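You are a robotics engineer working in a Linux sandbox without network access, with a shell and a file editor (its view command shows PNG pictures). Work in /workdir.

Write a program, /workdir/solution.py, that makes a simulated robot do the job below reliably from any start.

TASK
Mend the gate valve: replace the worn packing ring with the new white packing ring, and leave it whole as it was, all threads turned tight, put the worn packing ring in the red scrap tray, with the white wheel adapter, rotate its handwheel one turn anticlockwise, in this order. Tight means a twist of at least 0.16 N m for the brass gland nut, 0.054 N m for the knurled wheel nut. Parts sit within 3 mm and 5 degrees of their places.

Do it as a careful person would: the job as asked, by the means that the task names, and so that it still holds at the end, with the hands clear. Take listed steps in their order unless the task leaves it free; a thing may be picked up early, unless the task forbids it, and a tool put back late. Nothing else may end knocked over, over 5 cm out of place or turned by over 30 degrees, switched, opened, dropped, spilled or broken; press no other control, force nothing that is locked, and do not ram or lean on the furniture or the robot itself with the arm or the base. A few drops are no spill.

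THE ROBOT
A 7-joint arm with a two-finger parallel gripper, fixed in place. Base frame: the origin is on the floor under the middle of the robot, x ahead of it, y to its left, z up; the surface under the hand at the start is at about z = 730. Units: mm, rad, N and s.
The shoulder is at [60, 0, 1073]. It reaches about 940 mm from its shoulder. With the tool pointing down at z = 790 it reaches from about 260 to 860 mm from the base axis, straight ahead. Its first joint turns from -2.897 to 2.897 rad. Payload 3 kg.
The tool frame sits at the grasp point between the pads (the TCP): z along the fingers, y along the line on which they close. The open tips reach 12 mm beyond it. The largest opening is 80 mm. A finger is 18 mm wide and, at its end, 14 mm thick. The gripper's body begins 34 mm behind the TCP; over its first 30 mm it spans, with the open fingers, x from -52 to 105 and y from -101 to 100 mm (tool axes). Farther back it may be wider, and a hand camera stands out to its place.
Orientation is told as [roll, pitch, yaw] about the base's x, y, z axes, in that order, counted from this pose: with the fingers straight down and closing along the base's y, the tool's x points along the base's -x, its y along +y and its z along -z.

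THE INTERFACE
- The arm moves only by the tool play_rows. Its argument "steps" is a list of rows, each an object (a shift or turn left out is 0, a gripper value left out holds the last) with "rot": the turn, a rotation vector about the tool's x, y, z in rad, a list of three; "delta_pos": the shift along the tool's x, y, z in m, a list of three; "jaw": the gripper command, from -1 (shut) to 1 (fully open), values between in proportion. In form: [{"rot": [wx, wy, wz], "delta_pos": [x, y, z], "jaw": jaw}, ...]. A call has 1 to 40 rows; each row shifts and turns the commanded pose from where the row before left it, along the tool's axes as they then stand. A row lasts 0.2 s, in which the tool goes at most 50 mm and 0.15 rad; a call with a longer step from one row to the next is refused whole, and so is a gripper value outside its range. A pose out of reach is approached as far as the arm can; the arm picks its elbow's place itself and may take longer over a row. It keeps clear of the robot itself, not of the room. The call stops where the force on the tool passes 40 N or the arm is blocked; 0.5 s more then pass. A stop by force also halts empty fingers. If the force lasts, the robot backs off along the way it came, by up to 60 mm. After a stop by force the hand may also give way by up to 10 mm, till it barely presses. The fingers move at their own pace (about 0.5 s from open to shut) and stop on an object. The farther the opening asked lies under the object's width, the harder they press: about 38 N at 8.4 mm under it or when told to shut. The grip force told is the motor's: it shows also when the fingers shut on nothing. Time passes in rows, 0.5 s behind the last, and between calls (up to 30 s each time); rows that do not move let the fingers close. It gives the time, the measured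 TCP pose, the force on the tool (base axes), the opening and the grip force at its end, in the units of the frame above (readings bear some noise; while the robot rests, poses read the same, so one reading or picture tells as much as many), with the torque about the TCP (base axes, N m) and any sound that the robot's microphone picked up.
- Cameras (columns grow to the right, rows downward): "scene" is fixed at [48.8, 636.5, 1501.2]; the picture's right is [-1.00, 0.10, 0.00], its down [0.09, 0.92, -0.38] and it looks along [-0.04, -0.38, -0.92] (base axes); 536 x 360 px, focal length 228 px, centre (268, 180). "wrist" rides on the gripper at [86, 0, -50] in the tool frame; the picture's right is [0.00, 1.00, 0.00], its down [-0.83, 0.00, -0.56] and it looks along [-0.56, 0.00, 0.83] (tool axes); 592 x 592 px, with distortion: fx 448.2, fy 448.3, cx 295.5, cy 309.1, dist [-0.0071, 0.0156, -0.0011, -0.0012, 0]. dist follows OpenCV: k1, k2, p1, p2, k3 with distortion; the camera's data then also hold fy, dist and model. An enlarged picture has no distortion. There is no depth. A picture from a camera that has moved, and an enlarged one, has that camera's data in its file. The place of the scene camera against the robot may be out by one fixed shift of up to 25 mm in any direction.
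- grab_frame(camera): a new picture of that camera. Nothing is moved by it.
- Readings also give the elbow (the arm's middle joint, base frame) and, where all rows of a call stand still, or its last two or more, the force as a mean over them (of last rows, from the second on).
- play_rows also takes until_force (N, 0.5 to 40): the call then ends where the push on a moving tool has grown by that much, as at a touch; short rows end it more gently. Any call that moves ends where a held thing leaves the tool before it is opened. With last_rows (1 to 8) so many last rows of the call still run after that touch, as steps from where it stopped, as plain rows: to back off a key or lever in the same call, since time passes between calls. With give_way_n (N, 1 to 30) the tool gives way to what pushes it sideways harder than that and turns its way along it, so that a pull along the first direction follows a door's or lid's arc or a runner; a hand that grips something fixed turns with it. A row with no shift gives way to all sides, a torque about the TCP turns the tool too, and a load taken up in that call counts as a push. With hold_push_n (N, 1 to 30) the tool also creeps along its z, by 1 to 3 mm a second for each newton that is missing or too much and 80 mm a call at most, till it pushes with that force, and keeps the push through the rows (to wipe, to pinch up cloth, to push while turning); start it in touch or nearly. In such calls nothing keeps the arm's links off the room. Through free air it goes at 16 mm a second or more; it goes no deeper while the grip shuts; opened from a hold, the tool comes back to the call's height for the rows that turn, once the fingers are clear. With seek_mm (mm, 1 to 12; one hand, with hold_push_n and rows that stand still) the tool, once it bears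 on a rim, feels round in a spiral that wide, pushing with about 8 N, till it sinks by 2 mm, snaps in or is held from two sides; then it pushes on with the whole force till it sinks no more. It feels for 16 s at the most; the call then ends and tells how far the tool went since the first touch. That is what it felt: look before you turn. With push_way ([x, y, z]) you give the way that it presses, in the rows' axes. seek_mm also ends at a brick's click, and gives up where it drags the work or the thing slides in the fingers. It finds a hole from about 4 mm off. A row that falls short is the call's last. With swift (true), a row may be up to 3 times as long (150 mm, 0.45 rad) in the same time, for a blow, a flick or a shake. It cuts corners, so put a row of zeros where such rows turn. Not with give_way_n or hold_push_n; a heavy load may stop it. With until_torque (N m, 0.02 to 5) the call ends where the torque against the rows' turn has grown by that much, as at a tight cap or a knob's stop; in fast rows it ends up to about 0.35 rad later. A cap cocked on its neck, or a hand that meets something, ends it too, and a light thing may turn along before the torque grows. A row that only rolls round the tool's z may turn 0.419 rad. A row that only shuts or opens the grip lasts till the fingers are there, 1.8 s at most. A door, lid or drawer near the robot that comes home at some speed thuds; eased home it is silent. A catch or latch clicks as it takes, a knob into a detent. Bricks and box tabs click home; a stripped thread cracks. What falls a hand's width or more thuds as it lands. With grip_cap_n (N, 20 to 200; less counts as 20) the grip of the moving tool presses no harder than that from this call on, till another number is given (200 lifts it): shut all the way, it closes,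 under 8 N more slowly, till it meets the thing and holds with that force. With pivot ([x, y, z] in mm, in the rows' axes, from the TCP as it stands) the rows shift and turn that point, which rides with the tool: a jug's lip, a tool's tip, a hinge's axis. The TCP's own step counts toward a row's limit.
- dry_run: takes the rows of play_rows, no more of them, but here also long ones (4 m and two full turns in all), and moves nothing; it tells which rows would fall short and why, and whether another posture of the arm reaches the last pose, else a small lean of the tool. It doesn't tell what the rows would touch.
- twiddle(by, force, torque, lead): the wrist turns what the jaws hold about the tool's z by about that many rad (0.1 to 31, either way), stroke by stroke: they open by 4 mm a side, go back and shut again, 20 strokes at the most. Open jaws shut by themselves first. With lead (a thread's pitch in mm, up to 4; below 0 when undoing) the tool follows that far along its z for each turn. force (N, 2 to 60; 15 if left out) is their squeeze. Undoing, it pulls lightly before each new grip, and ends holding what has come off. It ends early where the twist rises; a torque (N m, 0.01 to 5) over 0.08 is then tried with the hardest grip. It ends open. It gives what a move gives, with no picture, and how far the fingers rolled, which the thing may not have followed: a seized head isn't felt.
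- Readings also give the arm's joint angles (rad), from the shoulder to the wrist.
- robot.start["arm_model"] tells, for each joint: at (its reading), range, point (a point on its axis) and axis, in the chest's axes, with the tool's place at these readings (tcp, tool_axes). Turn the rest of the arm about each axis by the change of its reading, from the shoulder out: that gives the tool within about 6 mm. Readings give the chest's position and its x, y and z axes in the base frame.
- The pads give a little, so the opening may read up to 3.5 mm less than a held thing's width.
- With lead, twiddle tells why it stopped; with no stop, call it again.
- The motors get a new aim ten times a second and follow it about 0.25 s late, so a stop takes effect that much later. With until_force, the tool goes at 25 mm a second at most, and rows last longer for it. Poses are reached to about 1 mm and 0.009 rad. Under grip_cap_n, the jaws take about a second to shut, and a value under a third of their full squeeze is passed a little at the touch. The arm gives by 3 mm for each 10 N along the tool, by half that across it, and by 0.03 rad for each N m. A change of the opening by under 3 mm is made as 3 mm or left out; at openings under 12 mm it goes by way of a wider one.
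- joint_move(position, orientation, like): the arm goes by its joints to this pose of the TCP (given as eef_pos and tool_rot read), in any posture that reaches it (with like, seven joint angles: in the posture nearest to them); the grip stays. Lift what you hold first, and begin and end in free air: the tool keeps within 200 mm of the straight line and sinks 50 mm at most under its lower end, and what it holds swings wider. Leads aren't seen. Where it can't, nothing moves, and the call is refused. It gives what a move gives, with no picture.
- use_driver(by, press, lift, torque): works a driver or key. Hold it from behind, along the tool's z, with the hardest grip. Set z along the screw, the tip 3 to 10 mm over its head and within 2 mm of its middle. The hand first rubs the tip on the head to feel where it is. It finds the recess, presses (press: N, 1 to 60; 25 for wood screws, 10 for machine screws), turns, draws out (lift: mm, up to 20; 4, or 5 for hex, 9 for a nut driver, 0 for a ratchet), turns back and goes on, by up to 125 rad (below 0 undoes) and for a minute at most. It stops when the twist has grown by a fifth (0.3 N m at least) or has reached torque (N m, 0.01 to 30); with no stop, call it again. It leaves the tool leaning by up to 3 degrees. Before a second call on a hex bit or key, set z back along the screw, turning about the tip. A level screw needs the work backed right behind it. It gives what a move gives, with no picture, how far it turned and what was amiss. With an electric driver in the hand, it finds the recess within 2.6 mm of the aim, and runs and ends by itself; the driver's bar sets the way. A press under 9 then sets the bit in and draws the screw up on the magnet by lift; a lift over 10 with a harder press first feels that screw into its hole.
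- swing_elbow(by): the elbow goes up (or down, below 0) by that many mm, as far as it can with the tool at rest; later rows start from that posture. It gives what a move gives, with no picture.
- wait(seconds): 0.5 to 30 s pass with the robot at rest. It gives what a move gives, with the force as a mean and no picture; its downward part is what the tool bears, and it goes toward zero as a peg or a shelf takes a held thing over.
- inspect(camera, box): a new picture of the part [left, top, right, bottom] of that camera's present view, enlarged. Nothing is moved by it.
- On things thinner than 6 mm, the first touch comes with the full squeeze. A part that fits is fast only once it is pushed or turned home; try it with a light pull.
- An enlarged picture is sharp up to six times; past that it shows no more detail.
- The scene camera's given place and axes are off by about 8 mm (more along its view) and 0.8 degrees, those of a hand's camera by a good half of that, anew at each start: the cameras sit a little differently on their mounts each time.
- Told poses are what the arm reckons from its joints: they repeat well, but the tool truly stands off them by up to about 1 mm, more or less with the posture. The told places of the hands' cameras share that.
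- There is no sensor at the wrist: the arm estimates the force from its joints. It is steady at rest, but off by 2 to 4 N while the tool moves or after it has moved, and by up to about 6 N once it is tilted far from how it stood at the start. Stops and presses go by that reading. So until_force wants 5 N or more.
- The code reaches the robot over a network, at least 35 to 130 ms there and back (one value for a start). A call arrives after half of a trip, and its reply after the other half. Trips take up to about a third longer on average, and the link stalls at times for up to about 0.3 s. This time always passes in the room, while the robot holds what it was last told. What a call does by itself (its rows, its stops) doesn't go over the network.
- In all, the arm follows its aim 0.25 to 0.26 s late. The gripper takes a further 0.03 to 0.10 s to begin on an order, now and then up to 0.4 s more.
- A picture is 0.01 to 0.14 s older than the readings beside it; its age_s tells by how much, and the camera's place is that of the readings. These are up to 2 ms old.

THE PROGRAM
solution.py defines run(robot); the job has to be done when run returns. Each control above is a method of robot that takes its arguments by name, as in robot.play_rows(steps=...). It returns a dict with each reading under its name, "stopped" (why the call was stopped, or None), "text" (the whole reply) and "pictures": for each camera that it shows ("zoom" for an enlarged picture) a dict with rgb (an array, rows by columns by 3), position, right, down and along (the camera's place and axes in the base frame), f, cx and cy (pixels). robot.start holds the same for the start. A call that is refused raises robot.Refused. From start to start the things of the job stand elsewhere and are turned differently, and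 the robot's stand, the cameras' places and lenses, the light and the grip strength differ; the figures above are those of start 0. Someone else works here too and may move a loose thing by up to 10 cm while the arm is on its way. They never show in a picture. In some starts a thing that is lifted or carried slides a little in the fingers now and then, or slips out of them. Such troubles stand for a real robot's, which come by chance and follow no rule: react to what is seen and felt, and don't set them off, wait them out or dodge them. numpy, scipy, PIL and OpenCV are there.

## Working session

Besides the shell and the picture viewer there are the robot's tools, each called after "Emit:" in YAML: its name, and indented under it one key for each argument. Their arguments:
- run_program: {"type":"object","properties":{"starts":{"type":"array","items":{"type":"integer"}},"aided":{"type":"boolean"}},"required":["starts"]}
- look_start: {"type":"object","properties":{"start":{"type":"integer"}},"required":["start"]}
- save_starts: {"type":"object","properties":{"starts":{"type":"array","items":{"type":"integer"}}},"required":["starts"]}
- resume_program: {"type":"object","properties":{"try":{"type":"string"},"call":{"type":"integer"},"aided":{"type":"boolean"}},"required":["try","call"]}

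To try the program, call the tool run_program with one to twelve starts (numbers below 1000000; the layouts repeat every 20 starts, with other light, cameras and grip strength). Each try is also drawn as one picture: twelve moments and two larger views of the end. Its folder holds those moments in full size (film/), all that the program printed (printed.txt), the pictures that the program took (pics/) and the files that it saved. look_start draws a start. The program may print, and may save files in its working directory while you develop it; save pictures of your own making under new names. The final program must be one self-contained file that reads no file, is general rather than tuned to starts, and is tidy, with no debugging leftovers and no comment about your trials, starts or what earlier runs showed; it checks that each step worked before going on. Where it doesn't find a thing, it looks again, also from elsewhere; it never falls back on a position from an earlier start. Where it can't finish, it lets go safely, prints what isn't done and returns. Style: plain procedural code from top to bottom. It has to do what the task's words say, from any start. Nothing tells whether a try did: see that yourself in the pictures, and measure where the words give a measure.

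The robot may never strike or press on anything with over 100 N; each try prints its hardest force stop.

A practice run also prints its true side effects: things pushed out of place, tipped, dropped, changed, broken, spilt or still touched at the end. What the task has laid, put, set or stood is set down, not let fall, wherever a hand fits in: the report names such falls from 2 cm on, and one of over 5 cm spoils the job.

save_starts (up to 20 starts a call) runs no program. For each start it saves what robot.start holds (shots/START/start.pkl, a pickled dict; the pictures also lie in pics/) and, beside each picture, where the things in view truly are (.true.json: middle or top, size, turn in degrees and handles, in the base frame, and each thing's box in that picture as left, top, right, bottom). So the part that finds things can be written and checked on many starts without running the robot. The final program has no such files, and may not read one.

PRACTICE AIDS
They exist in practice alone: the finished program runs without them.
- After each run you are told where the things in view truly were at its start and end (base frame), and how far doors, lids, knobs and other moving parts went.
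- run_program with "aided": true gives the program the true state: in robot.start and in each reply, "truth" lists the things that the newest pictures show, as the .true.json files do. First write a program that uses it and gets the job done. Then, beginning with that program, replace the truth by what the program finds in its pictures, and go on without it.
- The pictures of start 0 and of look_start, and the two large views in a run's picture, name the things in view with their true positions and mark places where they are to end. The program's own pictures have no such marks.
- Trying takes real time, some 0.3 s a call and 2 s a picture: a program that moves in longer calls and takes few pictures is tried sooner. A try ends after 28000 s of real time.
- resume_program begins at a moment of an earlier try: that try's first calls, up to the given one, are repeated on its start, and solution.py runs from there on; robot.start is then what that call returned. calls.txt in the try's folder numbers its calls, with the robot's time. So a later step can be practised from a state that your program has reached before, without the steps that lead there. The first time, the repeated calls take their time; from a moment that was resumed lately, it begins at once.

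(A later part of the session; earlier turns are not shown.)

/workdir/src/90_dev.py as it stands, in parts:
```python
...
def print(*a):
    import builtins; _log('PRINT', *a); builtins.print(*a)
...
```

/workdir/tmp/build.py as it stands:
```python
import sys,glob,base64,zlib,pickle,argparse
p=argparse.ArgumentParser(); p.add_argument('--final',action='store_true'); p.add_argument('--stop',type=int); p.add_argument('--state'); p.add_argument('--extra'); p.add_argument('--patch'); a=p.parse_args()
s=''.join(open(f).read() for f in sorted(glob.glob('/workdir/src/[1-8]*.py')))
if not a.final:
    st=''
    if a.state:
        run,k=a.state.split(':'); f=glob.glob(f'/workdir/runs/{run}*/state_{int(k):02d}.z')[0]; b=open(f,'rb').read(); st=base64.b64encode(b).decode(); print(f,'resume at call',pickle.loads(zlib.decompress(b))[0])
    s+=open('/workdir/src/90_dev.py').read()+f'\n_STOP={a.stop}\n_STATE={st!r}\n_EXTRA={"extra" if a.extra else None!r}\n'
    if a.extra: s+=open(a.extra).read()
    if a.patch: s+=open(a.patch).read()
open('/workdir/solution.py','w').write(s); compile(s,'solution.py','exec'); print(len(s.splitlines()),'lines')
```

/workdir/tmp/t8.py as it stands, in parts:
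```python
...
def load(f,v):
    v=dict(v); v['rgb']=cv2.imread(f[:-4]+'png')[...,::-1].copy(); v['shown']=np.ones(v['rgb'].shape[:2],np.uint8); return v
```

```bash
cd /workdir && cat src/40_look.py
```

```text
# ---------------------------------------------------------------- looking

def picture_axes(picture):
    return Rotation.from_matrix(np.c_[picture["right"], picture["down"], picture["along"]]).as_matrix()


def camera(job, told_axes, picture):
    """The camera's pose, corrected for how it sits on its mount."""
    return dict(at=job.at + told_axes @ job.mount[:3], told_axes=told_axes,
                axes=told_axes @ Rotation.from_rotvec(job.mount[3:]).as_matrix(),
                f=picture["f"], centre=np.array([picture["cx"], picture["cy"]]), white=job.white)


def look(job, points=None):
    """A view from the wrist camera, enlarged round the points if there are any."""
    if points is None:
        picture = job.robot.grab_frame(camera="wrist")["pictures"]["wrist"]
    else:
        pixels = project(camera(job, job.axes @ job.lens_axes, job.lens), points)
        frame = np.array(job.lens["rgb"].shape[1::-1])
        side = int(np.clip(np.ptp(pixels, axis=0).max(), frame.min() / 6, frame.min()))
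        left, top = np.clip((pixels.min(0) + pixels.max(0) - side) / 2, 0, frame - side).astype(int).tolist()
        picture = job.robot.inspect(camera="wrist", box=[left, top, left + side, top + side])["pictures"]["zoom"]
    rgb = np.ascontiguousarray(picture["rgb"])
    if picture.get("dist") is not None:
        ideal = np.array([[picture["f"], 0, picture["cx"]], [0, picture["f"], picture["cy"]], [0, 0, 1]])
        real = ideal.copy()
        real[1, 1] = picture["fy"]
        maps = cv2.initUndistortRectifyMap(real, np.array(picture["dist"], float), None, ideal,
                                           rgb.shape[1::-1], cv2.CV_32FC1)
        rgb = cv2.remap(rgb, *maps, cv2.INTER_CUBIC, borderMode=cv2.BORDER_REPLICATE)
    return dict(camera(job, picture_axes(picture), picture), rgb=rgb, shown=np.ones(rgb.shape[:2], np.uint8))


def sight(job, thing, at, axes, shift, lean=0.0, turn=0.1):
    """Looks for a thing near a pose; if it is there, notes its pose and returns the view."""
    side, up = thing.radius + shift[0] + 1, shift[2] + 1
    view = look(job, at + box((-side, -side, -thing.height - up), (side, side, up)))
    if thing.mounted and at[2] < job.bench + STEM_TIP:
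        girth = circle(2.4 if thing is job.wheel else 4.2, 0, 24)[:, :3]
        hide(view, np.vstack([at + girth, over(job, at, STEM_TIP) + 0.7 * girth]))
    span = [*shift, lean, lean, turn if thing.symmetry else 0]
    found, turned, thing.score = match(view, thing.outline, at, span, axes, thing.grain)
    if thing.score < SURE:
        return None
    if thing.name == job.wheel.name:
        twins = turned @ spin(np.array([[0], [TAU / 6], [-TAU / 6]]))
        field = edge_field(view, max(0.9, 0.6 * thing.grain * view["f"] / np.linalg.norm(found - view["at"])))
        scores = agreement(view, field, thing.outline, np.tile(found, (3, 1)), twins)
        turned, thing.score = twins[scores.argmax()], scores.max()
    thing.at, thing.axes = found, turned
    return view


def sight_on_bench(job, thing, at, axes, shift, turn=0.1):
    view = sight(job, thing, at, axes, np.add(shift, 20 * thing.slant), thing.slant, turn)
    share = 0.05 if thing.radius > 20 else 0.02
    if view and abs(thing.at[2] - job.bench - thing.height) < share * np.linalg.norm(thing.at - view["at"]):
        if tilt(thing.axes) < 0.1:
            thing.at = on_plane(view, project(view, thing.at), job.bench + thing.height)
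    return view


def sight_on_stem(job, thing):
    """Tells whether a part is on the stem, in its place or higher, and notes its pose."""
    seat = over(job, job.valve, thing.seat)
    spare = (STEM_TIP + thing.height - thing.seat) / 2
    for turn in (0.0, 1.2, -1.2):
        hover(job, job.valve, bearing(job, job.valve) + turn)
        axes, doubt = level(thing), 0.55 * thing.symmetry
        view = (sight(job, thing, seat + UP * thing.rest / 2, axes, (1.5, 1.5, 3 + thing.rest / 2), turn=doubt)
                or sight(job, thing, seat + UP * spare, axes, (2.5, 2.5, spare), 0.25, doubt))
        if view:
            ray = thing.at - view["at"]
            thing.at = view["at"] + ray * ((seat - view["at"])[:2] @ ray[:2]) / (ray[:2] @ ray[:2])
            return True
    return False


def sight_in_hand(job):
    """Tells whether the held thing is seen, and notes how it sits in the fingers."""
    thing = job.held
    view = (sight(job, thing, thing.at, thing.axes, (3, 3, 5), 0.12, 0.06)
            or sight(job, thing, thing.at, thing.axes, (8, 8, 8), 0.6, 0.3))
    remember_hold(job)
    return view is not None


def loose_things(job):
    things = (job.nut, job.wheel, job.gland, job.collar, job.worn, job.new, job.adapter, job.tray)
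    return [t for t in things if t.at is not None and not t.mounted and t is not job.held]


def overlook(job, points=None):
    """A view without the open fingers."""
    view = look(job, points)
    for side in (1, -1):
        hide(view, job.at + box((-14, 35 * side, PALM - 30), (14, 80 * side, 15)) @ job.axes.T)
    return view


def could_lie(job, thing):
    """Whether the thing as seen rests on the plate or near the bench top, clear of the pipe and of unknown things."""
    along, across, _ = abs((thing.at - job.valve) @ job.plate.axes)
    floor = thing.at[2] - thing.height - job.bench
    if apart(job.clutter, thing.at).min(initial=np.inf) < 10:
        return False
    if along < 200 and across < 45:
        return across > 16 and abs(floor - job.plate.height) < 9
    return -9 < floor < 26


def pick_out(job, thing, view, centre, reach, colour):
    """Finds a thing in a wide view and confirms it in an enlarged one."""
    others = [t for t in loose_things(job) if t.name not in (thing.name, job.tray.name)]
    others.append(SimpleNamespace(at=job.valve, radius=20))
    last = thing.at
    for at, axes in proposals(view, thing, centre, reach, colour, others):
        near = sight_on_bench(job, thing, at, axes, (14, 14, 12), turn=thing.swivel)
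        if near and thing.finish in (None, finish_of(near, thing)):
            alone = all(apart(thing.at, other.at) > other.radius for other in others)
            if alone and could_lie(job, thing) and thing.score > SURE + 0.06 * (not thing.down):
                return True
    thing.at = last
    return False


def how_it_lies(job, thing, seen):
    """Of a thing and its fallen forms, the one that best fits a close view of where one of them was seen."""
    forms = (thing, *thing.fallen)
    floor, axes = seen.at - UP * seen.height, level(seen)
    pose = bench_grip(job, seen)
    if clearance(job.slopes, over(job, pose.at, TRAVEL), hand(heading(pose.axes)), 80) < NO_ROOM:
        return None
    hover(job, pose.at, heading(pose.axes))
    doubt = max(6, thing.radius / 2)
    for form in forms:
        turn = 0.3 if form.symmetry == seen.symmetry < TAU else form.symmetry / 2
        sight_on_bench(job, form, floor + UP * form.height, axes, (doubt, doubt, 5), turn)
    best = max(forms, key=lambda form: form.score)
    return best if best.score > SURE + 0.1 and could_lie(job, best) else None


def spot(job, thing):
    """Looks for a thing round its last known place, then over the whole bench; returns it as it lies."""
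    last = thing.at
    open_to(job, 80)
    places = [job.valve + job.plate.axes @ [along, across, 0]
              for along, across in product(range(-400, 401, 200), (-90, 120))]
    places.sort(key=lambda place: apart(place, last))
    for centre, turn in [(last, 0.0), (last, 1.5), *product(places, [0.0]), *product(places, [1.5])]:
        yaw = bearing(job, centre) + turn
        station = within_reach(job, over(job, centre - 45 * spin(yaw)[:, 0], OVERVIEW - 15))
        reach = 105 + thing.radius
        travel(job, station, hand(yaw))
        view = overlook(job, over(job, centre, thing.height) + box((-reach, -reach, 0), (reach, reach, 0)))
        for pipe in fixtures(job)[1:3]:
            hide(view, np.vstack([pipe, pipe - UP * 32]))
        for form in (thing, *thing.fallen):
            travel(job, station, hand(yaw))
            if pick_out(job, form, view, over(job, centre, form.height + 6), reach + 30, form.colour):
                found = how_it_lies(job, thing, form) if thing.fallen else thing
                if found:
                    thing.at, thing.mounted = found.at, False
                    return found
    thing.at = last
    raise Lost(f"the {thing.name} is nowhere to be seen")


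# ---------------------------------------------------------------- getting to know the place

def find_valve(job):
    """Sweeps the bench for the red handwheel with its nut on top."""
    start = bearing(job, job.at)
    for radius, swing in product((400, 560), (0, 0.55, -0.55, 1.1, -1.1, 1.65, -1.65)):
        yaw = np.clip(start + swing, -1.9, 1.9)
        travel(job, over(job, job.shoulder + radius * spin(yaw)[:, 0], OVERVIEW + 20), hand(yaw))
        view = look(job)
        centre = over(job, job.at + 80 * spin(yaw)[:, 0], job.crown.seat)
        for at, axes in proposals(view, job.crown, centre, 220, "red", []):
            if sight(job, job.crown, at, axes, (18, 18, 16), turn=0.3):
                job.valve = job.crown.at
                travel(job, over(job, job.valve, 240), hand(bearing(job, job.valve)))
                if sight(job, job.nut, over(job, job.valve, job.nut.seat), np.eye(3), (14, 14, 10)):
                    return
    raise Mishap("the valve is nowhere to be seen")


def solve_mount(job, sightings, told_mount):
    """Fits the camera's mount and the place of the nut to all sightings of the nut."""
    def errors(x):
        rows = []
        for at, told_axes, seen in sightings:
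            axes = told_axes @ Rotation.from_rotvec(x[3:6] / 100).as_matrix()
            q = (x[6:9] - at - told_axes @ x[:3]) @ axes
            rows.append([*(q[:2] * seen[2] / q[2] - seen[:2]), 0.2 * (q[2] - seen[2] * (1 + x[9] / 100))])
        return np.array(rows)

    def with_priors(x):
        return np.r_[errors(x).ravel(), (x[:3] - told_mount[:3]) / 35, x[3:6] / 8,
                     (x[8] - BENCH - job.nut.seat) / 6, x[9] / 3]

    guess = np.r_[job.mount[:3], job.mount[3:] * 100, job.nut.at, 0]
    x = least_squares(with_priors, guess, loss="soft_l1", f_scale=0.3).x
    job.mount, job.nut.at = np.r_[x[:3], x[3:6] / 100], x[6:9]
    return np.median(np.linalg.norm(errors(x), axis=1))


def calibrate(job):
    """Views the wheel nut from all sides: that gives the stem's axis and the camera's mount."""
    sightings, told_mount, error = [], job.mount.copy(), np.inf
    stations = [(0, 100, 0, 0), (1.5, 30, 0, 0), (3.0, 100, 35, 0), (3.0, 28, 0, 0), (1.5, 60, -30, 0),
                (0, 50, 0, 0.35), (0, 45, 25, -0.3), (-1.5, 28, 0, 0), (-1.5, 120, -40, 0), (0, 28, 0, 0)]
    for turn, height, aside, lean in stations:
        yaw = bearing(job, job.nut.at) + turn
        go(job, job.nut.at + spin(yaw) @ [0, aside, height], hand(yaw, lean))
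        guess, doubt = job.nut.at, 14 if len(sightings) < 3 else 5
        view = sight(job, job.nut, guess, np.eye(3), (doubt, doubt, 0.7 * doubt))
        if view:
            sightings.append((job.at, view["told_axes"], (job.nut.at - view["at"]) @ view["axes"]))
            error = solve_mount(job, sightings, told_mount)
    if len(sightings) < 7 or error > 0.45:
        job.mount = told_mount
        raise Mishap("the views of the valve do not agree")
    job.valve, job.bench = job.nut.at, job.nut.at[2] - job.nut.seat
    for part in (job.nut, job.wheel, job.gland, job.collar, job.worn):
        part.at, part.mounted = over(job, job.valve, part.seat), True


def find_plate(job):
    """The base plate gives the run of the pipe and the camera's idea of white."""
    plate = job.plate
    travel(job, over(job, job.valve, OVERVIEW), hand(bearing(job, job.valve)))
    view = look(job)
    plate.at = over(job, job.valve, plate.height)
    across = spin(bearing(job, job.valve) - TAU / 4)
    _, plate.axes, score = match(view, plate.outline, plate.at, [0, 0, 0, 0, 0, TAU / 4], across, plate.grain)
    if score < 0.3:
        raise Mishap("the base plate is not seen")
    patches = plate.at + np.array(list(product(range(-150, 151, 6), (-36, -30, 30, 36), [0]))) @ plate.axes.T
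    patches = patches[sample(view, view["rgb"].max(2), patches) > 0]
    job.white = np.array([np.median(sample(view, tint, patches)) for tint in np.moveaxis(tints(view), 2, 0)])


def survey(job):
    """Finds the loose things and maps the bare bench and what else stands on it."""
    open_to(job, 80)
    wanted = [(job.adapter, "pale", 60), (job.tray, "red", 26), (job.new, "blue", 22)]
    stations = [(0, -70, 0), (260, -70, 0), (-260, -70, 0), (480, -40, 0), (-450, -40, 0),
                (150, 120, 3.0), (-150, 120, 3.0), (0, 60, 1.5), (0, 60, -1.5)]
    views = []
    for along, across, turn in stations:
        if len(views) >= 3 and not wanted:
            break
        at = within_reach(job, over(job, job.valve + job.plate.axes @ [along, across, 0], OVERVIEW))
        yaw = bearing(job, at) + turn if turn else heading(job.plate.axes) + TAU / 4
        travel(job, at, hand(yaw))
        view = overlook(job)
        views.append(view)
        middle = at + 100 * spin(yaw)[:, 0]
        wanted = [(thing, colour, top) for thing, colour, top in wanted
                  if not pick_out(job, thing, view, over(job, middle, top), 240, colour)]
    for thing, _, _ in wanted:
        if thing.at is None:
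            raise Mishap(f"the {thing.name} is nowhere to be seen")
    job.holder = over(job, job.new.at, 0)
    map_bench(job, views)


def map_bench(job, views):
    """Marks how far each place is from anything but wood, and lists the unknown obstacles, as walls and as slopes."""
    cells = lattice(over(job, job.valve, 0), 640, 5)
    wood, other = np.zeros((2, len(cells)), bool)
    for view in views:
        for points in [*(bulk(job, thing, 10) for thing in loose_things(job)), *fixtures(job, 10), *holder(job, 12)]:
            hide(view, np.vstack([points, points * [1, 1, 0] + UP * job.bench]))
        bare = coloured(view, "wood")
        wood |= sample(view, view["shown"] & bare, cells) > 0
        other |= sample(view, view["shown"] & ~bare, cells) > 0
    side = round(len(cells) ** 0.5)
    wood = cv2.medianBlur(wood.reshape(side, side).astype(np.uint8), 3)
    other = cv2.morphologyEx(other.reshape(side, side) & (1 - wood), cv2.MORPH_OPEN, np.ones((3, 3)))
    rim = cells[(other > cv2.erode(other, np.ones((3, 3)))).ravel()]
    towards = rim[:, None] + np.linspace(0, 1, 60)[:, None] * (job.shoulder - rim[:, None])
    column, row = np.moveaxis(np.clip(np.round((towards - cells[0])[..., :2] / 5), 0, side - 1).astype(int), 2, 0)
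    on_bench = wood[row, column].sum(1) > 3
    job.clutter, job.walls = cells[other.ravel() > 0], rim[on_bench] + UP * 300
    levels = (0, 35, 70, 120, 180, 300)
    job.slopes = np.vstack([rim[on_bench] + job.plate.axes @ [0, LEAN_BACK * low, high]
                            for low, high in zip(levels, levels[1:])])
    job.cells, job.elbow_room = cells, 5 * cv2.distanceTransform(wood, cv2.DIST_L2, 5).ravel()


# ---------------------------------------------------------------- room for the hand

def bulk(job, thing, margin=0.0):
    """Points round the top of a loose thing."""
    if thing is job.tray:
        edge = polygon(rectangle(110 + 2 * margin, 90 + 2 * margin), 0, 12)
    else:
        edge = circle(thing.radius + margin, 0, 24)
    return thing.at + edge[:, :3] @ level(thing).T


def fixtures(job, margin=0.0):
    """Points round the tops of the base plate, the pipe, the valve's body, its stem and the parts on that."""
    blocks = [(400, 90, job.plate.height, 40), (370, 28, 54, 40), (72, 36, 58, 8)]
    rods = [(19, 82), (9, 92), (4, STEM_TIP)]
    rods += [(part.radius, part.seat + 2) for part in (job.gland, job.wheel, job.nut) if part.mounted]
    edges = [polygon(rectangle(length + 2 * margin, width + 2 * margin), z, count)
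             for length, width, z, count in blocks]
    edges += [circle(radius + margin, z, 16) for radius, z in rods]
    return [over(job, job.valve, 0) + edge[:, :3] @ job.plate.axes.T for edge in edges]


def holder(job, margin=0.0):
    """Points round the tops of the little plate and the peg on which the new ring comes."""
    edges = polygon(rectangle(60 + 2 * margin, 50 + 2 * margin), 5, 12), circle(7 + margin, 16, 12)
    return [job.holder + edge[:, :3] @ job.plate.axes.T for edge in edges]


def obstacles(job, but, unknown):
    return np.vstack([unknown, *fixtures(job), *(holder(job) if apart(but.at, job.holder) > 8 else ()),
                      *(bulk(job, thing) for thing in loose_things(job) if thing.name != but.name)])


def clearance(points, at, axes, opening):
    """The least gap between the hand and the columns under the points; a gap below the hand counts threefold."""
    tip, root = opening / 2 + 15, opening / 2 + 19
    members = [((-9, -tip, -8), (9, tip, FINGER_TIP)), ((-11, -root, PALM), (11, root, -8)),
               ((-52, -101, -64), (40, 101, PALM)), ((40, -28, -64), (106, 28, PALM)),
               ((-60, -60, -230), (60, 60, -64))]
    points = points[apart(points, at) < 150 + 130 * np.hypot(*axes[2, :2])] - at
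    gap = 100
    for low, high in members:
        heights = box(low, high) @ axes[2]
        levels = np.c_[np.full((5, 2), np.inf), np.linspace(heights.min(), heights.max(), 5)]
        local = np.minimum(points, levels[:, None]) @ axes
        outside = np.maximum(low - local, local - high)
        gaps = np.linalg.norm(np.maximum(outside, 0) * [1, 1, 3], axis=2) + np.minimum(outside.max(2), 0)
        gap = gaps.min(initial=gap)
    return gap


def best_grip(job, thing, places, floor, points, leans):
    """The place, axes and opening of the hand that leave it room, with the first of the leans if they can."""
    options = []
    for place, lean, spare in product(places, leans, (20, 10)):
        for yaw in yaws_for(job, place, thing):
            axes = stretch(job, place, hand(yaw, lean)) @ hand(yaw, lean)
            opening = min(80, thing.width + spare)
            tips = box((-9, -opening / 2 - 8, FINGER_TIP), (9, opening / 2 + 8, FINGER_TIP)) @ axes[2]
            at = np.r_[place[:2], max(place[2], floor + 1.3 - tips.min())] - 5 * bool(thing.tip) * spin(yaw)[:, 0]
            room = clearance(points, at, axes, opening) if wrist_bends(job, at, axes) else -100
            off = np.arcsin(axes[2, 0]) - leans[0]
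            awkward = 150 * abs(axes[2, 1]) + 40 * abs(off) + 260 * max(0, -off - 0.01) + (20 - spare)
            awkward += 200 * sum(abs(wrap(yaw - other)) < 0.3 for other in thing.shunned)
            awkward += 100 * (thing.symmetry == TAU and abs(wrap(yaw - heading(thing.axes))) > 1)
            merit = min(room, 18) - 100 * np.clip(3 - room, 0, 6) - 1000 * (room < NO_ROOM) - awkward
            options.append(SimpleNamespace(at=at, axes=axes, opening=opening, room=room, merit=merit))
    return max(options, key=lambda option: round(option.merit, 1))


def bench_grip(job, thing):
    """The best grip on a thing on the bench; the adapter's fin is taken by its ends if its sides are hemmed in."""
    floor, points, best = thing.at[2] - thing.height, obstacles(job, thing, job.slopes), None
    for twist, width, shifts in FIN_GRIPS if thing is job.adapter else [(0, thing.width, [0])]:
        thing.twist, thing.width = twist, width
        places = [thing.at + thing.axes @ [shift, 0, thing.hold] for shift in shifts]
        pose = best_grip(job, thing, places, floor, points, thing.leans)
        if best is None or best.room < min(3, pose.room):
            best, chosen = pose, (twist, width)
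    thing.twist, thing.width = chosen
    return best


def parking_place(job, thing, lean, elbow_room):
    """A near patch of bare bench with a free way to it and room for the hand, and a yaw for the hand."""
    points = obstacles(job, thing, job.walls)
    radius = apart(job.cells, job.shoulder)
    good = (elbow_room > thing.radius + 32) & (radius > 360) & (radius < 720)
    places = job.cells[good][::3]
    across = job.plate.axes[:, 1]
    gate = job.valve + np.outer(np.copysign(GATE + thing.radius, (places - job.valve) @ across), across)
    cost = apart(places, gate)
    ways = gate + np.linspace(0, 1, 30)[:, None, None] * (places - gate)
    for other in loose_things(job):
        cost += 150 * (apart(ways, other.at).min(0) < other.radius + thing.radius + 5)
        cost[apart(places, other.at) < other.radius + thing.radius + 48] = np.inf
    if thing.down:
        tall = points[points[:, 2] > job.bench + 35]
        cost += 5 * np.maximum(0, 135 - apart(places[:, None], tall).min(1))
        cost += 5 * np.maximum(0, 540 - apart(places, job.shoulder))
    places = places[np.argsort(cost)[:np.isfinite(cost).sum()]]
    for room, turns in ((25, (0, 0.5, -0.5)), (15, (0, 0.4, -0.4, 0.8, -0.8, 1.3, -1.3, 2.0, 2.8))):
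        for place, turn in product(places[:1500], turns):
            axes = hand(bearing(job, place) + turn, lean)
            at = place + UP * (thing.height + thing.hold)
            if reaches(job, at, axes) and clearance(points, at, axes, thing.width + 20) > room:
                return place, heading(axes)
    raise Mishap(f"there is no room to set the {thing.name} down")
```

```bash
cd /workdir && cat src/30_arm.py
```

```text
# ---------------------------------------------------------------- the arm

def hand(yaw, lean=0.0):
    """Tool axes with the fingers down; a lean raises the camera's side."""
    return Rotation.from_euler("yz", [lean, yaw]).as_matrix() @ FINGERS_DOWN


def bearing(job, at):
    return np.arctan2(at[1] - job.shoulder[1], at[0] - job.shoulder[0])


def wrist_turn(job, at, yaw):
    middle = np.mean(WRIST_RANGE)
    return wrap(yaw - bearing(job, at) - middle) + middle


def within_range(job, at, yaw):
    return WRIST_RANGE[0] < wrist_turn(job, at, yaw) < WRIST_RANGE[1]


def yaws_for(job, at, thing, best=0.0):
    """The yaws at which the hand can take a thing there, first those that turn the wrist nearest to best."""
    if thing.symmetry:
        yaws = heading(thing.axes) + thing.twist + np.arange(0, TAU - 0.1, min(thing.symmetry, TAU / 2))
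    else:
        yaws = bearing(job, at) + np.arange(24) * TAU / 24
    yaws = [yaw for yaw in yaws if within_range(job, at, yaw)]
    return sorted(yaws, key=lambda yaw: abs(wrist_turn(job, at, yaw) - best))


def over(job, at, height):
    return np.array([at[0], at[1], job.bench + height])


def within_reach(job, at):
    out = np.r_[at[:2] - job.shoulder[:2], 0]
    return at + out * (np.clip(np.linalg.norm(out), 330, 730) / np.linalg.norm(out) - 1)


def reaches(job, at, axes):
    out = (at - job.shoulder) @ axes
    return np.hypot(np.hypot(*out[:2]) - WRIST[0], out[2] - WRIST[1]) < ARM_LENGTH


def wrist_bends(job, at, axes):
    """Near the robot, the wrist cannot bend far enough to tilt the hand outwards."""
    return axes[:, 2] @ spin(bearing(job, at))[:, 0] < max(0.01, (apart(at, job.shoulder) - 330) / 400)


def stretch(job, at, axes):
    """The least outward tilt of the hand with which the arm reaches a pose."""
    for angle in np.arange(0, 0.61, 0.1):
        turn = Rotation.from_rotvec(-angle * spin(bearing(job, at))[:, 1]).as_matrix()
        if reaches(job, at, turn @ axes):
            break
    return turn


def note(job, reading, own_motion=False):
    job.reading = reading
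    job.at = np.array(reading["eef_pos"], float)
    job.axes = Rotation.from_euler("xyz", reading["tool_rot"]).as_matrix() @ FINGERS_DOWN
    if own_motion or reading["stopped"]:
        job.aim, job.aim_axes = job.at, job.axes
    return reading["stopped"]


def step_between(at, axes, to, to_axes):
    return {"delta_pos": ((to - at) @ axes / 1000).tolist(),
            "rot": Rotation.from_matrix(axes.T @ to_axes).as_rotvec().tolist()}


def follow(job, poses, **options):
    """Goes through the poses, one to a row. Returns why it stopped short, or None."""
    poses = [(job.aim, job.aim_axes), *poses]
    rows = [step_between(*a, *b) for a, b in zip(poses, poses[1:])]
    job.aim, job.aim_axes = poses[-1]
    for first in range(0, len(rows), 40):
        stop = note(job, job.robot.play_rows(steps=rows[first:first + 40], **options))
        if stop:
            break
    check_hold(job)
    return stop


def path_to(job, to, axes, pace):
    """A straight path, or an arc if it leads far round the robot; the wrist turns as its range allows."""
    at, start = job.aim, job.aim_axes
    round_by = bearing(job, to) - bearing(job, at)
    arc = round_by if abs(round_by) > 0.9 else 0.0
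    first, last = at - job.shoulder, spin(-arc) @ (to - job.shoulder)
    length = np.linalg.norm(last - first) + abs(arc) * apart([at, to], job.shoulder).max()
    swing = wrap(heading(axes) - heading(start))
    if abs(swing) > 0.05:
        joint = job.reading["joint angles"][6]
        now = wrap(heading(start) - bearing(job, at) + joint) - joint
        swing = wrist_turn(job, to, heading(axes)) - now + round_by
    rest = Rotation.from_matrix((spin(swing) @ start).T @ axes).as_rotvec()
    count = int(max(length / pace, (abs(swing) + np.linalg.norm(rest)) / 0.14)) + 1
    return [(job.shoulder + spin(k * arc) @ (first + k * (last - first)),
             spin(k * swing) @ start @ Rotation.from_rotvec(k * rest).as_matrix())
            for k in np.arange(1, count + 1) / count]


def go(job, to, axes=None, pace=40):
    """Moves through free air; pace is in mm for each row."""
    stop = follow(job, path_to(job, to, job.aim_axes if axes is None else axes, pace))
    if not stop and np.linalg.norm(job.at - to) > 6:
        note(job, job.robot.wait(seconds=1.0))
    if stop or np.linalg.norm(job.at - to) > 6:
        job.aim, job.aim_axes = job.at, job.axes
        raise Mishap(f"the arm fell short of its aim ({stop or 'out of reach'})")


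def feel_down(job, z, pace, force=8):
    """Lowers the hand to a height; tells whether it touched something before."""
    to = np.r_[job.aim[:2], z]
    return z < job.aim[2] and bool(follow(job, path_to(job, to, job.aim_axes, pace), until_force=force))


def swing(job, angle, climb=0.0, pace=0.12):
    """Turns the hand about the stem; pace is in rad for each row."""
    centre, at, axes = np.r_[job.valve[:2], 0], job.aim, job.aim_axes
    count = int(abs(angle) / pace) + 1
    stop = follow(job, [(centre + spin(k * angle) @ (at - centre) + k * climb * UP, spin(k * angle) @ axes)
                        for k in np.arange(1, count + 1) / count])
    if stop:
        raise Mishap(f"the arm was stopped: {stop}")


def travel_height(job):
    """The height over the bench at which the hand and its load pass over the valve."""
    hanging = job.held.height + job.held.hold - FINGER_TIP if job.held else 0
    return TRAVEL + max(0, hanging - 15) + 35 * job.adapter.mounted


def rise(job):
    """Goes straight up to the height for travel, gently at first."""
    top = job.bench + travel_height(job)
    for z, pace in ((min(top, job.aim[2] + 20), 6), (top, 25)):
        if job.aim[2] < z - 1:
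            go(job, np.r_[job.aim[:2], z], pace=pace)


def gates(job, far):
    """The way of a load from the valve to a place: square to the pipe, then clear of the base plate."""
    along, across, _ = (far - job.valve) @ job.plate.axes
    side = np.copysign(GATE + job.held.radius, across)
    way = [(0, side, 0)]
    if abs(across) < abs(side) and abs(along) > 100:
        way.append((np.clip(along, -230, 230), side, 0))
    return job.valve + np.array(way) @ job.plate.axes.T


def travel(job, to, axes):
    """Goes up, across and down, so as to pass over the valve."""
    if apart(job.aim, to) > 15:
        rise(job)
        if twisted(job):
            unwind(job)
        stops = [(to, axes)]
        if job.held and apart(job.aim, job.valve) < 40 < apart(to, job.valve):
            stops = [(gate, job.aim_axes) for gate in gates(job, to)] + stops
        elif job.held and apart(to, job.valve) < 40 < apart(job.aim, job.valve):
            stops = [(gate, axes) for gate in gates(job, job.aim)[::-1]] + stops
        for at, turned in stops:
            go(job, over(job, at, max(travel_height(job), to[2] - job.bench)), turned, pace=30 if job.held else 45)
    if np.linalg.norm(to - job.aim) > 0.01 or not np.allclose(axes, job.aim_axes):
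        go(job, to, axes, pace=25)
    raise_elbow(job)


def hover(job, at, yaw, higher=0):
    at = over(job, at, travel_height(job) + higher)
    travel(job, at, stretch(job, at, hand(yaw)) @ hand(yaw))


def raise_elbow(job):
    """Long turns of the wrist make the elbow wander sideways; this brings it back."""
    aside = (job.reading["elbow"] - job.shoulder) @ spin(bearing(job, job.at))[:, 1]
    if abs(aside) > 70 and job.at[2] > job.bench + STEM_TIP:
        note(job, job.robot.swing_elbow(by=300))
        check_hold(job)


def twisted(job):
    return abs(job.reading["joint angles"][2]) > 1.6


def unwind(job):
    """Brings the arm back into its usual posture, high up where its upper arm stands upright."""
    yaw = float(bearing(job, job.at))
    at = over(job, job.shoulder + 540 * spin(yaw)[:, 0], OVERVIEW + 40)
    for to, axes in ((np.r_[job.aim[:2], at[2]], job.aim_axes), (at, hand(yaw))):
        note(job, job.robot.swing_elbow(by=300))
        follow(job, path_to(job, to, axes, 25))
    reading = job.robot.joint_move(position=at.tolist(), orientation=[0, 0, yaw], like=[yaw, 0, 0, 2.1, 0, 1.1, 0])
    note(job, reading, own_motion=True)
    check_hold(job)


def settle(job):
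    """Takes out what is left between the aim and the measured pose."""
    for _ in range(4):
        row = step_between(job.at, job.axes, job.aim, job.aim_axes)
        shift, turn = np.linalg.norm(row["delta_pos"]) * 1000, np.linalg.norm(row["rot"])
        if shift < 0.3 and turn < 0.008:
            return
        if shift > 8 or turn > 0.08:
            job.aim, job.aim_axes = job.at, job.axes
            raise Mishap("the arm does not reach its aim")
        if turn < 0.008:
            del row["rot"]
        stop = note(job, job.robot.play_rows(steps=[row]))
        check_hold(job)
        if stop:
            raise Mishap(f"the arm was stopped: {stop}")


def work_jaws(job, jaw, **options):
    """A stop by force halts the fingers; they are then told again."""
    for _ in range(3):
        if not note(job, job.robot.play_rows(steps=[{"jaw": jaw}], **options)):
            return


def open_to(job, width):
    job.held = None
    if abs(job.reading["width"] - width) > 3:
        work_jaws(job, min(1.0, width / 40 - 1))


def grip(job, thing):
    work_jaws(job, -1.0, grip_cap_n=thing.squeeze)
    if not -thing.slack < job.reading["width"] - thing.width < 4.5:
        open_to(job, thing.width + 20)
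        raise Mishap(f"the grip on the {thing.name} missed")
    job.held = thing
    remember_hold(job)


def remember_hold(job):
    job.hold = (job.held.at - job.at) @ job.axes, job.axes.T @ job.held.axes


def check_hold(job):
    """Keeps track of the held thing, and notices when it has left the fingers."""
    thing = job.held
    if thing is None:
        return
    thing.at, thing.axes = job.at + job.axes @ job.hold[0], job.axes @ job.hold[1]
    if job.reading["stopped"]:
        note(job, job.robot.wait(seconds=0.8))
    if job.reading["width"] < thing.width - thing.slack - 1.5:
        job.held = None
        thing.at, thing.axes = over(job, thing.at, thing.height), level(thing)
        thing.mounted = apart(thing.at, job.valve) < 10
        raise Mishap(f"the {thing.name} slipped out of the fingers")
```

```bash
cd /workdir && cat > tmp/p_begin.py <<'EOF'

_begin = begin
def begin(robot):
    st = dict(robot.start)
    r = robot.r.grab_frame(camera="wrist")
    st["pictures"] = r["pictures"]
    print(sorted(st.keys()))
    st.setdefault("chest position", [0.1, -0.2, 1073.0])
    st.setdefault("arm_model", {"point": [[60., 0., 0.]]})
    robot.start = st
    return _begin(robot)
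EOF
python3 - <<'EOF'
import pickle
s=pickle.load(open('/workdir/shots/2/start.pkl','rb'))
print(s['chest position'], s['arm_model']['point'][0])
EOF
python3 tmp/build.py --extra tmp/x_leaf.py --patch tmp/p_begin.py
```

```text
[0.0, 0.1, 1073.0] [60.0, 0.0, 0.0]
1736 lines
```

Emit:
resume_program:
  try: "051_start102"
  call: 731

```text
start 102: the program ran to its end; ended at 1238 s after 127 calls; force stops 0; side effects: none; picture: runs/054_start102/film.png
truly, at the start (base frame, mm): brass gland nut middle [364.0, 548.0, 824.0], turned -45.0 degrees; red practice handwheel middle [364.0, 548.0, 855.0], turned -45.0 degrees; knurled wheel nut middle [364.0, 548.0, 866.0], turned -45.0 degrees; red scrap tray top [155.0, 586.0, 734.0], turned 147.0 degrees; white wheel adapter middle [597.0, 516.0, 760.0], turned 27.0 degrees; brass valve stem middle [364.0, 548.0, 839.0], turned to -0.0 degrees (shut 0.0, open 1440.0); red scrap tray middle [155.0, 586.0, 743.0], turned 147.0 degrees
truly, at the end (base frame, mm): red practice handwheel middle [364.0, 548.0, 855.0], turned -46.0 degrees; red scrap tray top [155.0, 586.0, 734.0], turned 147.0 degrees; white wheel adapter middle [597.0, 516.0, 760.0], turned -153.0 degrees; leaflet middle [554.0, 842.0, 863.0], turned -56.0 degrees
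truly, parts that move: brass valve stem turns from 0 (shut) to 1440 (open) degrees: -0 at the start, -0 to 359.7 on the way, 359.7 at the end; blue kit box inner wall turns from 90 (shut) to 0 (open) degrees: 0 at the start, 0 to 0 on the way, 0 at the end; blue kit box wall top turns from 90 (shut) to 0 (open) degrees: 0 at the start, 0 to 0 on the way, 0 at the end; blue kit box right front ear turns from 90 (shut) to 0 (open) degrees: 0 at the start, 0 to 0 on the way, 0 at the end; blue kit box front wall turns from 90 (shut) to 0 (open) degrees: -0 at the start, -0 to -0 on the way, -0 at the end
['1.72 times; it has an f, cx and cy of its own', 'arm_model', 'chest axes', 'chest position', 'contact_force', 'eef_pos', 'elbow', 'ft_torque', 'grip_force', 'joint angles', 'pictures', 'stopped', 'text', 'time', 'tool_rot', 'width']
True
```

```bash
cd /workdir && python3 tmp/build.py --final && cp solution.py tmp/final_055.py && rm -rf tmp/src_055 && cp -r src tmp/src_055 && awk 'length>120' solution.py | wc -l; python3 -m pyflakes solution.py 2>/dev/null | head
```

```text
1600 lines
0
```

Emit:
run_program:
  starts: [104,105,106,107,108,109,110,111,112,113,114,115]

```text
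start 104: the program ran to its end; ended at 1001 s after 725 calls; force stops 0; side effects: none; picture: runs/055_start104/film.png
truly, at the start (base frame, mm): white packing ring middle [222.0, 718.0, 748.0], turned -45.0 degrees; brass gland nut middle [399.0, 513.0, 824.0], turned -45.0 degrees; red practice handwheel middle [399.0, 513.0, 855.0], turned -45.0 degrees; knurled wheel nut middle [399.0, 513.0, 866.0], turned -45.0 degrees; red scrap tray top [262.0, 830.0, 734.0], turned 122.0 degrees; white wheel adapter middle [599.0, 523.0, 760.0], turned 27.0 degrees
truly, at the end (base frame, mm): brass gland nut middle [399.0, 513.0, 824.0], turned -167.0 degrees; red practice handwheel middle [399.0, 513.0, 855.0], turned -44.0 degrees; knurled wheel nut middle [399.0, 513.0, 866.0], turned -26.0 degrees; worn packing ring middle [272.0, 816.0, 738.0], turned 133.0 degrees; red scrap tray top [262.0, 830.0, 734.0], turned 122.0 degrees; white wheel adapter middle [599.0, 524.0, 760.0], turned 27.0 degrees; leaflet middle [679.0, 736.0, 863.0], turned -49.0 degrees
truly, parts that move: brass valve stem turns from 0 (shut) to 1440 (open) degrees: -0 at the start, -0 to 360.7 on the way, 360.7 at the end; blue kit box inner wall turns from 90 (shut) to 0 (open) degrees: 0 at the start, 0 to 0 on the way, 0 at the end; blue kit box wall top turns from 90 (shut) to 0 (open) degrees: 0 at the start, 0 to 0 on the way, 0 at the end
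The job is done.

start 105: the program ran to its end; ended at 1023 s after 720 calls; force stops 1, the hardest at 40 N; side effects: none; picture: runs/055_start105/film.png
truly, at the start (base frame, mm): white packing ring middle [152.0, 647.0, 748.0], turned -45.0 degrees; brass gland nut middle [329.0, 442.0, 824.0], turned -45.0 degrees; red practice handwheel middle [329.0, 442.0, 855.0], turned -45.0 degrees; knurled wheel nut middle [329.0, 442.0, 866.0], turned -45.0 degrees; red scrap tray top [346.0, 653.0, 734.0], turned 100.0 degrees; white wheel adapter middle [584.0, 386.0, 760.0], turned -98.0 degrees; brass valve stem middle [329.0, 442.0, 839.0], turned to -0.0 degrees (shut 0.0, open 1440.0); red scrap tray middle [346.0, 653.0, 743.0], turned 100.0 degrees
truly, at the end (base frame, mm): red practice handwheel middle [329.0, 442.0, 855.0], turned -45.0 degrees; white wheel adapter middle [584.0, 387.0, 760.0], turned -98.0 degrees; leaflet middle [574.0, 724.0, 863.0], turned -48.0 degrees; red scrap tray middle [346.0, 653.0, 743.0], turned 100.0 degrees; yellow ring carton middle [760.0, 39.0, 739.0], turned 35.0 degrees
truly, parts that move: brass valve stem turns from 0 (shut) to 1440 (open) degrees: -0 at the start, -0 to 360.8 on the way, 360.8 at the end
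The job is done.

start 106: the program ran to its end; ended at 987 s after 707 calls; force stops 0; side effects: none; picture: runs/055_start106/film.png
truly, at the start (base frame, mm): red practice handwheel middle [293.0, 548.0, 855.0], turned -45.0 degrees; knurled wheel nut middle [293.0, 548.0, 866.0], turned -45.0 degrees; red scrap tray top [359.0, 687.0, 734.0], turned -78.0 degrees; white wheel adapter middle [456.0, 588.0, 760.0], turned 121.0 degrees
truly, at the end (base frame, mm): red practice handwheel middle [293.0, 548.0, 855.0], turned -46.0 degrees; knurled wheel nut middle [293.0, 548.0, 866.0], turned -4.0 degrees; worn packing ring middle [358.0, 686.0, 738.0], turned 30.0 degrees; red scrap tray top [359.0, 687.0, 734.0], turned -78.0 degrees; white wheel adapter middle [456.0, 588.0, 760.0], turned 122.0 degrees; red scrap tray middle [359.0, 687.0, 743.0], turned -78.0 degrees; leaflet middle [596.0, 777.0, 863.0], turned -46.0 degrees
truly, parts that move: brass valve stem turns from 0 (shut) to 1440 (open) degrees: -0 at the start, -0 to 359.5 on the way, 359.5 at the end
The job is done.

start 107: the program ran to its end; ended at 1013 s after 718 calls; force stops 0; side effects: none; picture: runs/055_start107/film.png
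truly, at the start (base frame, mm): white packing ring middle [187.0, 682.0, 748.0], turned -45.0 degrees; brass gland nut middle [364.0, 477.0, 824.0], turned -45.0 degrees; red practice handwheel middle [364.0, 477.0, 855.0], turned -45.0 degrees; knurled wheel nut middle [364.0, 477.0, 866.0], turned -45.0 degrees; red scrap tray top [409.0, 658.0, 734.0], turned -81.0 degrees; white wheel adapter middle [578.0, 357.0, 760.0], turned 130.0 degrees
truly, at the end (base frame, mm): red practice handwheel middle [364.0, 477.0, 855.0], turned -46.0 degrees; knurled wheel nut middle [364.0, 477.0, 866.0], turned -1.0 degrees; red scrap tray top [409.0, 659.0, 734.0], turned -81.0 degrees; white wheel adapter middle [578.0, 357.0, 760.0], turned 130.0 degrees; red scrap tray middle [409.0, 659.0, 743.0], turned -81.0 degrees; yellow ring carton middle [795.0, 75.0, 739.0], turned 35.0 degrees; leaflet middle [599.0, 750.0, 863.0], turned -47.0 degrees
truly, parts that move: brass valve stem turns from 0 (shut) to 1440 (open) degrees: -0 at the start, -0 to 359.6 on the way, 359.6 at the end
The job is done.

start 108: the program ran to its end; ended at 971 s after 711 calls; force stops 2, the hardest at 40 N; side effects: none; picture: runs/055_start108/film.png
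truly, at the start (base frame, mm): white packing ring middle [187.0, 612.0, 748.0], turned -45.0 degrees; brass gland nut middle [364.0, 407.0, 824.0], turned -45.0 degrees; red practice handwheel middle [364.0, 407.0, 855.0], turned -45.0 degrees; knurled wheel nut middle [364.0, 407.0, 866.0], turned -45.0 degrees; red scrap tray top [393.0, 606.0, 734.0], turned -10.0 degrees; white wheel adapter middle [534.0, 508.0, 760.0], turned 17.0 degrees
truly, at the end (base frame, mm): red practice handwheel middle [364.0, 407.0, 855.0], turned -45.0 degrees; knurled wheel nut middle [364.0, 407.0, 866.0], turned -176.0 degrees; red scrap tray top [393.0, 606.0, 734.0], turned -10.0 degrees; white wheel adapter middle [533.0, 508.0, 760.0], turned 17.0 degrees; leaflet middle [632.0, 661.0, 863.0], turned -48.0 degrees; red scrap tray middle [393.0, 606.0, 743.0], turned -10.0 degrees
truly, parts that move: brass valve stem turns from 0 (shut) to 1440 (open) degrees: -0 at the start, -0 to 360.2 on the way, 360.2 at the end
The job is done.

start 109: the program ran to its end; ended at 1046 s after 709 calls; force stops 1, the hardest at 40 N; side effects: none; picture: runs/055_start109/film.png
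truly, at the start (base frame, mm): white packing ring middle [187.0, 541.0, 748.0], turned -45.0 degrees; brass gland nut middle [364.0, 336.0, 824.0], turned -45.0 degrees; red practice handwheel middle [364.0, 336.0, 855.0], turned -45.0 degrees; knurled wheel nut middle [364.0, 336.0, 866.0], turned -45.0 degrees; red scrap tray top [341.0, 548.0, 734.0], turned 3.0 degrees; white wheel adapter middle [607.0, 140.0, 760.0], turned 6.0 degrees; red scrap tray middle [341.0, 548.0, 743.0], turned 3.0 degrees
truly, at the end (base frame, mm): brass gland nut middle [364.0, 336.0, 824.0], turned 160.0 degrees; red practice handwheel middle [364.0, 336.0, 855.0], turned -45.0 degrees; red scrap tray top [341.0, 548.0, 734.0], turned 3.0 degrees; white wheel adapter middle [607.0, 140.0, 760.0], turned 6.0 degrees; yellow ring carton middle [796.0, -67.0, 739.0], turned 35.0 degrees; leaflet middle [671.0, 532.0, 863.0], turned -53.0 degrees; blue kit box inner wall middle [882.0, -125.0, 731.0], turned to 0.0 degrees (shut 90.0, open 0.0); blue kit box wall top middle [897.0, -140.0, 731.0], turned to 0.0 degrees (shut 90.0, open 0.0)
truly, parts that move: brass valve stem turns from 0 (shut) to 1440 (open) degrees: -0 at the start, -0 to 360.2 on the way, 360.2 at the end; blue kit box inner wall turns from 90 (shut) to 0 (open) degrees: 0 at the start, 0 to 0 on the way, 0 at the end; blue kit box wall top turns from 90 (shut) to 0 (open) degrees: 0 at the start, 0 to 0 on the way, 0 at the end; blue kit box front wall turns from 90 (shut) to 0 (open) degrees: -0 at the start, -0 to -0 on the way, -0 at the end; blue kit box right front ear turns from 90 (shut) to 0 (open) degrees: 0 at the start, 0 to 0 on the way, 0 at the end; blue kit box left front ear turns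 from 90 (shut) to 0 (open) degrees: 0 at the start, 0 to 0 on the way, 0 at the end
The job is done.

start 110: the program ran to its end; ended at 1079 s after 742 calls; force stops 0; side effects: none; picture: runs/055_start110/film.png
truly, at the start (base frame, mm): white packing ring middle [152.0, 576.0, 748.0], turned -45.0 degrees; brass gland nut middle [329.0, 371.0, 824.0], turned -45.0 degrees; red practice handwheel middle [329.0, 371.0, 855.0], turned -45.0 degrees; knurled wheel nut middle [329.0, 371.0, 866.0], turned -45.0 degrees; red scrap tray top [261.0, 649.0, 734.0], turned -107.0 degrees; white wheel adapter middle [376.0, 506.0, 760.0], turned 100.0 degrees; red scrap tray middle [261.0, 649.0, 743.0], turned -107.0 degrees
truly, at the end (base frame, mm): worn packing ring middle [260.0, 647.0, 738.0], turned 153.0 degrees; red scrap tray top [261.0, 649.0, 734.0], turned -107.0 degrees; white wheel adapter middle [376.0, 505.0, 760.0], turned 100.0 degrees; red scrap tray middle [261.0, 649.0, 743.0], turned -107.0 degrees; leaflet middle [597.0, 625.0, 863.0], turned -49.0 degrees
truly, parts that move: brass valve stem turns from 0 (shut) to 1440 (open) degrees: -0 at the start, -0 to 359.5 on the way, 359.5 at the end
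The job is done.

start 111: the program ran to its end; ended at 1028 s after 707 calls; force stops 0; side effects: none; picture: runs/055_start111/film.png
truly, at the start (base frame, mm): red practice handwheel middle [258.0, 442.0, 855.0], turned -45.0 degrees; red scrap tray top [207.0, 643.0, 734.0], turned 129.0 degrees; white wheel adapter middle [563.0, 330.0, 760.0], turned 152.0 degrees; leaflet middle [477.0, 636.0, 863.0], turned -46.0 degrees
truly, at the end (base frame, mm): red practice handwheel middle [258.0, 442.0, 855.0], turned -44.0 degrees; red scrap tray top [207.0, 643.0, 734.0], turned 129.0 degrees; white wheel adapter middle [564.0, 330.0, 760.0], turned 151.0 degrees; leaflet middle [477.0, 636.0, 863.0], turned -46.0 degrees; yellow ring carton middle [689.0, 39.0, 739.0], turned 35.0 degrees; blue kit box inner wall middle [775.0, -19.0, 731.0], turned to 0.0 degrees (shut 90.0, open 0.0)
truly, parts that move: brass valve stem turns from 0 (shut) to 1440 (open) degrees: -0 at the start, -0 to 361.1 on the way, 361.1 at the end; blue kit box inner wall turns from 90 (shut) to 0 (open) degrees: 0 at the start, 0 to 0 on the way, 0 at the end
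The job is done.

start 112: the program ran to its end; ended at 1054 s after 747 calls; force stops 0; side effects: none; picture: runs/055_start112/film.png
truly, at the start (base frame, mm): white packing ring middle [116.0, 753.0, 748.0], turned -45.0 degrees; red practice handwheel middle [293.0, 548.0, 855.0], turned -45.0 degrees; knurled wheel nut middle [293.0, 548.0, 866.0], turned -45.0 degrees; red scrap tray top [356.0, 655.0, 734.0], turned 52.0 degrees; white wheel adapter middle [474.0, 516.0, 760.0], turned 101.0 degrees
truly, at the end (base frame, mm): red practice handwheel middle [293.0, 548.0, 855.0], turned -46.0 degrees; knurled wheel nut middle [293.0, 548.0, 866.0], turned -4.0 degrees; worn packing ring middle [376.0, 662.0, 738.0], turned 164.0 degrees; red scrap tray top [356.0, 655.0, 734.0], turned 52.0 degrees; white wheel adapter middle [475.0, 516.0, 760.0], turned 101.0 degrees; red scrap tray middle [356.0, 655.0, 743.0], turned 52.0 degrees; leaflet middle [478.0, 840.0, 863.0], turned -54.0 degrees
truly, parts that move: brass valve stem turns from 0 (shut) to 1440 (open) degrees: -0 at the start, -0 to 358.3 on the way, 358.3 at the end; blue kit box inner wall turns from 90 (shut) to 0 (open) degrees: 0 at the start, 0 to 0 on the way, 0 at the end
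Trouble with 'put the handwheel on': the arm fell short of its aim (out of reach).
The job is done.

start 113: the program ran to its end; ended at 1033 s after 695 calls; force stops 0; side effects: none; picture: runs/055_start113/film.png
truly, at the start (base frame, mm): brass gland nut middle [435.0, 407.0, 824.0], turned -45.0 degrees; red practice handwheel middle [435.0, 407.0, 855.0], turned -45.0 degrees; knurled wheel nut middle [435.0, 407.0, 866.0], turned -45.0 degrees; red scrap tray top [461.0, 558.0, 734.0], turned 88.0 degrees; white wheel adapter middle [638.0, 347.0, 760.0], turned -142.0 degrees; brass valve stem middle [435.0, 407.0, 839.0], turned to -0.0 degrees (shut 0.0, open 1440.0); red scrap tray middle [461.0, 558.0, 743.0], turned 88.0 degrees
truly, at the end (base frame, mm): brass gland nut middle [435.0, 407.0, 824.0], turned -21.0 degrees; red practice handwheel middle [435.0, 407.0, 855.0], turned -45.0 degrees; knurled wheel nut middle [435.0, 407.0, 866.0], turned -170.0 degrees; red scrap tray top [461.0, 558.0, 734.0], turned 87.0 degrees; white wheel adapter middle [639.0, 347.0, 760.0], turned -141.0 degrees; leaflet middle [654.0, 656.0, 863.0], turned -43.0 degrees; red scrap tray middle [461.0, 558.0, 743.0], turned 87.0 degrees
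truly, parts that move: brass valve stem turns from 0 (shut) to 1440 (open) degrees: -0 at the start, -0 to 360.4 on the way, 360.4 at the end
The job is done.

start 114: the program ran to its end; ended at 1043 s after 731 calls; force stops 2, the hardest at 40 N; side effects: none; picture: runs/055_start114/film.png
truly, at the start (base frame, mm): white packing ring middle [187.0, 612.0, 748.0], turned -45.0 degrees; brass gland nut middle [364.0, 407.0, 824.0], turned -45.0 degrees; red practice handwheel middle [364.0, 407.0, 855.0], turned -45.0 degrees; knurled wheel nut middle [364.0, 407.0, 866.0], turned -45.0 degrees; red scrap tray top [342.0, 583.0, 734.0], turned -127.0 degrees; white wheel adapter middle [612.0, 258.0, 760.0], turned 145.0 degrees; red scrap tray middle [342.0, 583.0, 743.0], turned -127.0 degrees
truly, at the end (base frame, mm): brass gland nut middle [364.0, 407.0, 824.0], turned 128.0 degrees; red practice handwheel middle [364.0, 407.0, 855.0], turned -45.0 degrees; knurled wheel nut middle [364.0, 407.0, 866.0], turned -175.0 degrees; worn packing ring middle [341.0, 582.0, 738.0], turned 87.0 degrees; red scrap tray top [342.0, 583.0, 734.0], turned -127.0 degrees; white wheel adapter middle [612.0, 257.0, 760.0], turned 145.0 degrees; yellow ring carton middle [795.0, 4.0, 739.0], turned 35.0 degrees; blue kit box inner wall middle [882.0, -54.0, 731.0], turned to 0.0 degrees (shut 90.0, open 0.0)
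truly, parts that move: brass valve stem turns from 0 (shut) to 1440 (open) degrees: -0 at the start, -0 to 360.2 on the way, 360.2 at the end; blue kit box inner wall turns from 90 (shut) to 0 (open) degrees: 0 at the start, 0 to 0 on the way, 0 at the end; blue kit box wall top turns from 90 (shut) to 0 (open) degrees: 0 at the start, 0 to 0 on the way, 0 at the end
The job is done.

start 115: the program ran to its end; ended at 1018 s after 732 calls; force stops 0; side effects: none; picture: runs/055_start115/film.png
truly, at the start (base frame, mm): brass gland nut middle [329.0, 513.0, 824.0], turned -45.0 degrees; red practice handwheel middle [329.0, 513.0, 855.0], turned -45.0 degrees; knurled wheel nut middle [329.0, 513.0, 866.0], turned -45.0 degrees; red scrap tray top [370.0, 684.0, 734.0], turned -89.0 degrees; white wheel adapter middle [660.0, 367.0, 760.0], turned 160.0 degrees; brass valve stem middle [329.0, 513.0, 839.0], turned to -0.0 degrees (shut 0.0, open 1440.0)
truly, at the end (base frame, mm): brass gland nut middle [329.0, 513.0, 824.0], turned 114.0 degrees; red practice handwheel middle [329.0, 513.0, 855.0], turned -45.0 degrees; red scrap tray top [370.0, 684.0, 734.0], turned -89.0 degrees; white wheel adapter middle [660.0, 367.0, 760.0], turned 160.0 degrees; yellow ring carton middle [760.0, 110.0, 739.0], turned 35.0 degrees; blue kit box inner wall middle [846.0, 52.0, 731.0], turned to 0.0 degrees (shut 90.0, open 0.0); blue kit box wall top middle [862.0, 36.0, 731.0], turned to 0.0 degrees (shut 90.0, open 0.0); blue kit box front wall middle [878.0, 20.0, 731.0], turned to -0.0 degrees (shut 90.0, open 0.0)
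truly, parts that move: brass valve stem turns from 0 (shut) to 1440 (open) degrees: -0 at the start, -0 to 359.5 on the way, 359.5 at the end; blue kit box inner wall turns from 90 (shut) to 0 (open) degrees: 0 at the start, 0 to 0 on the way, 0 at the end; blue kit box wall top turns from 90 (shut) to 0 (open) degrees: 0 at the start, 0 to 0 on the way, 0 at the end; blue kit box front wall turns from 90 (shut) to 0 (open) degrees: -0 at the start, -0 to -0 on the way, -0 at the end
The job is done.
```

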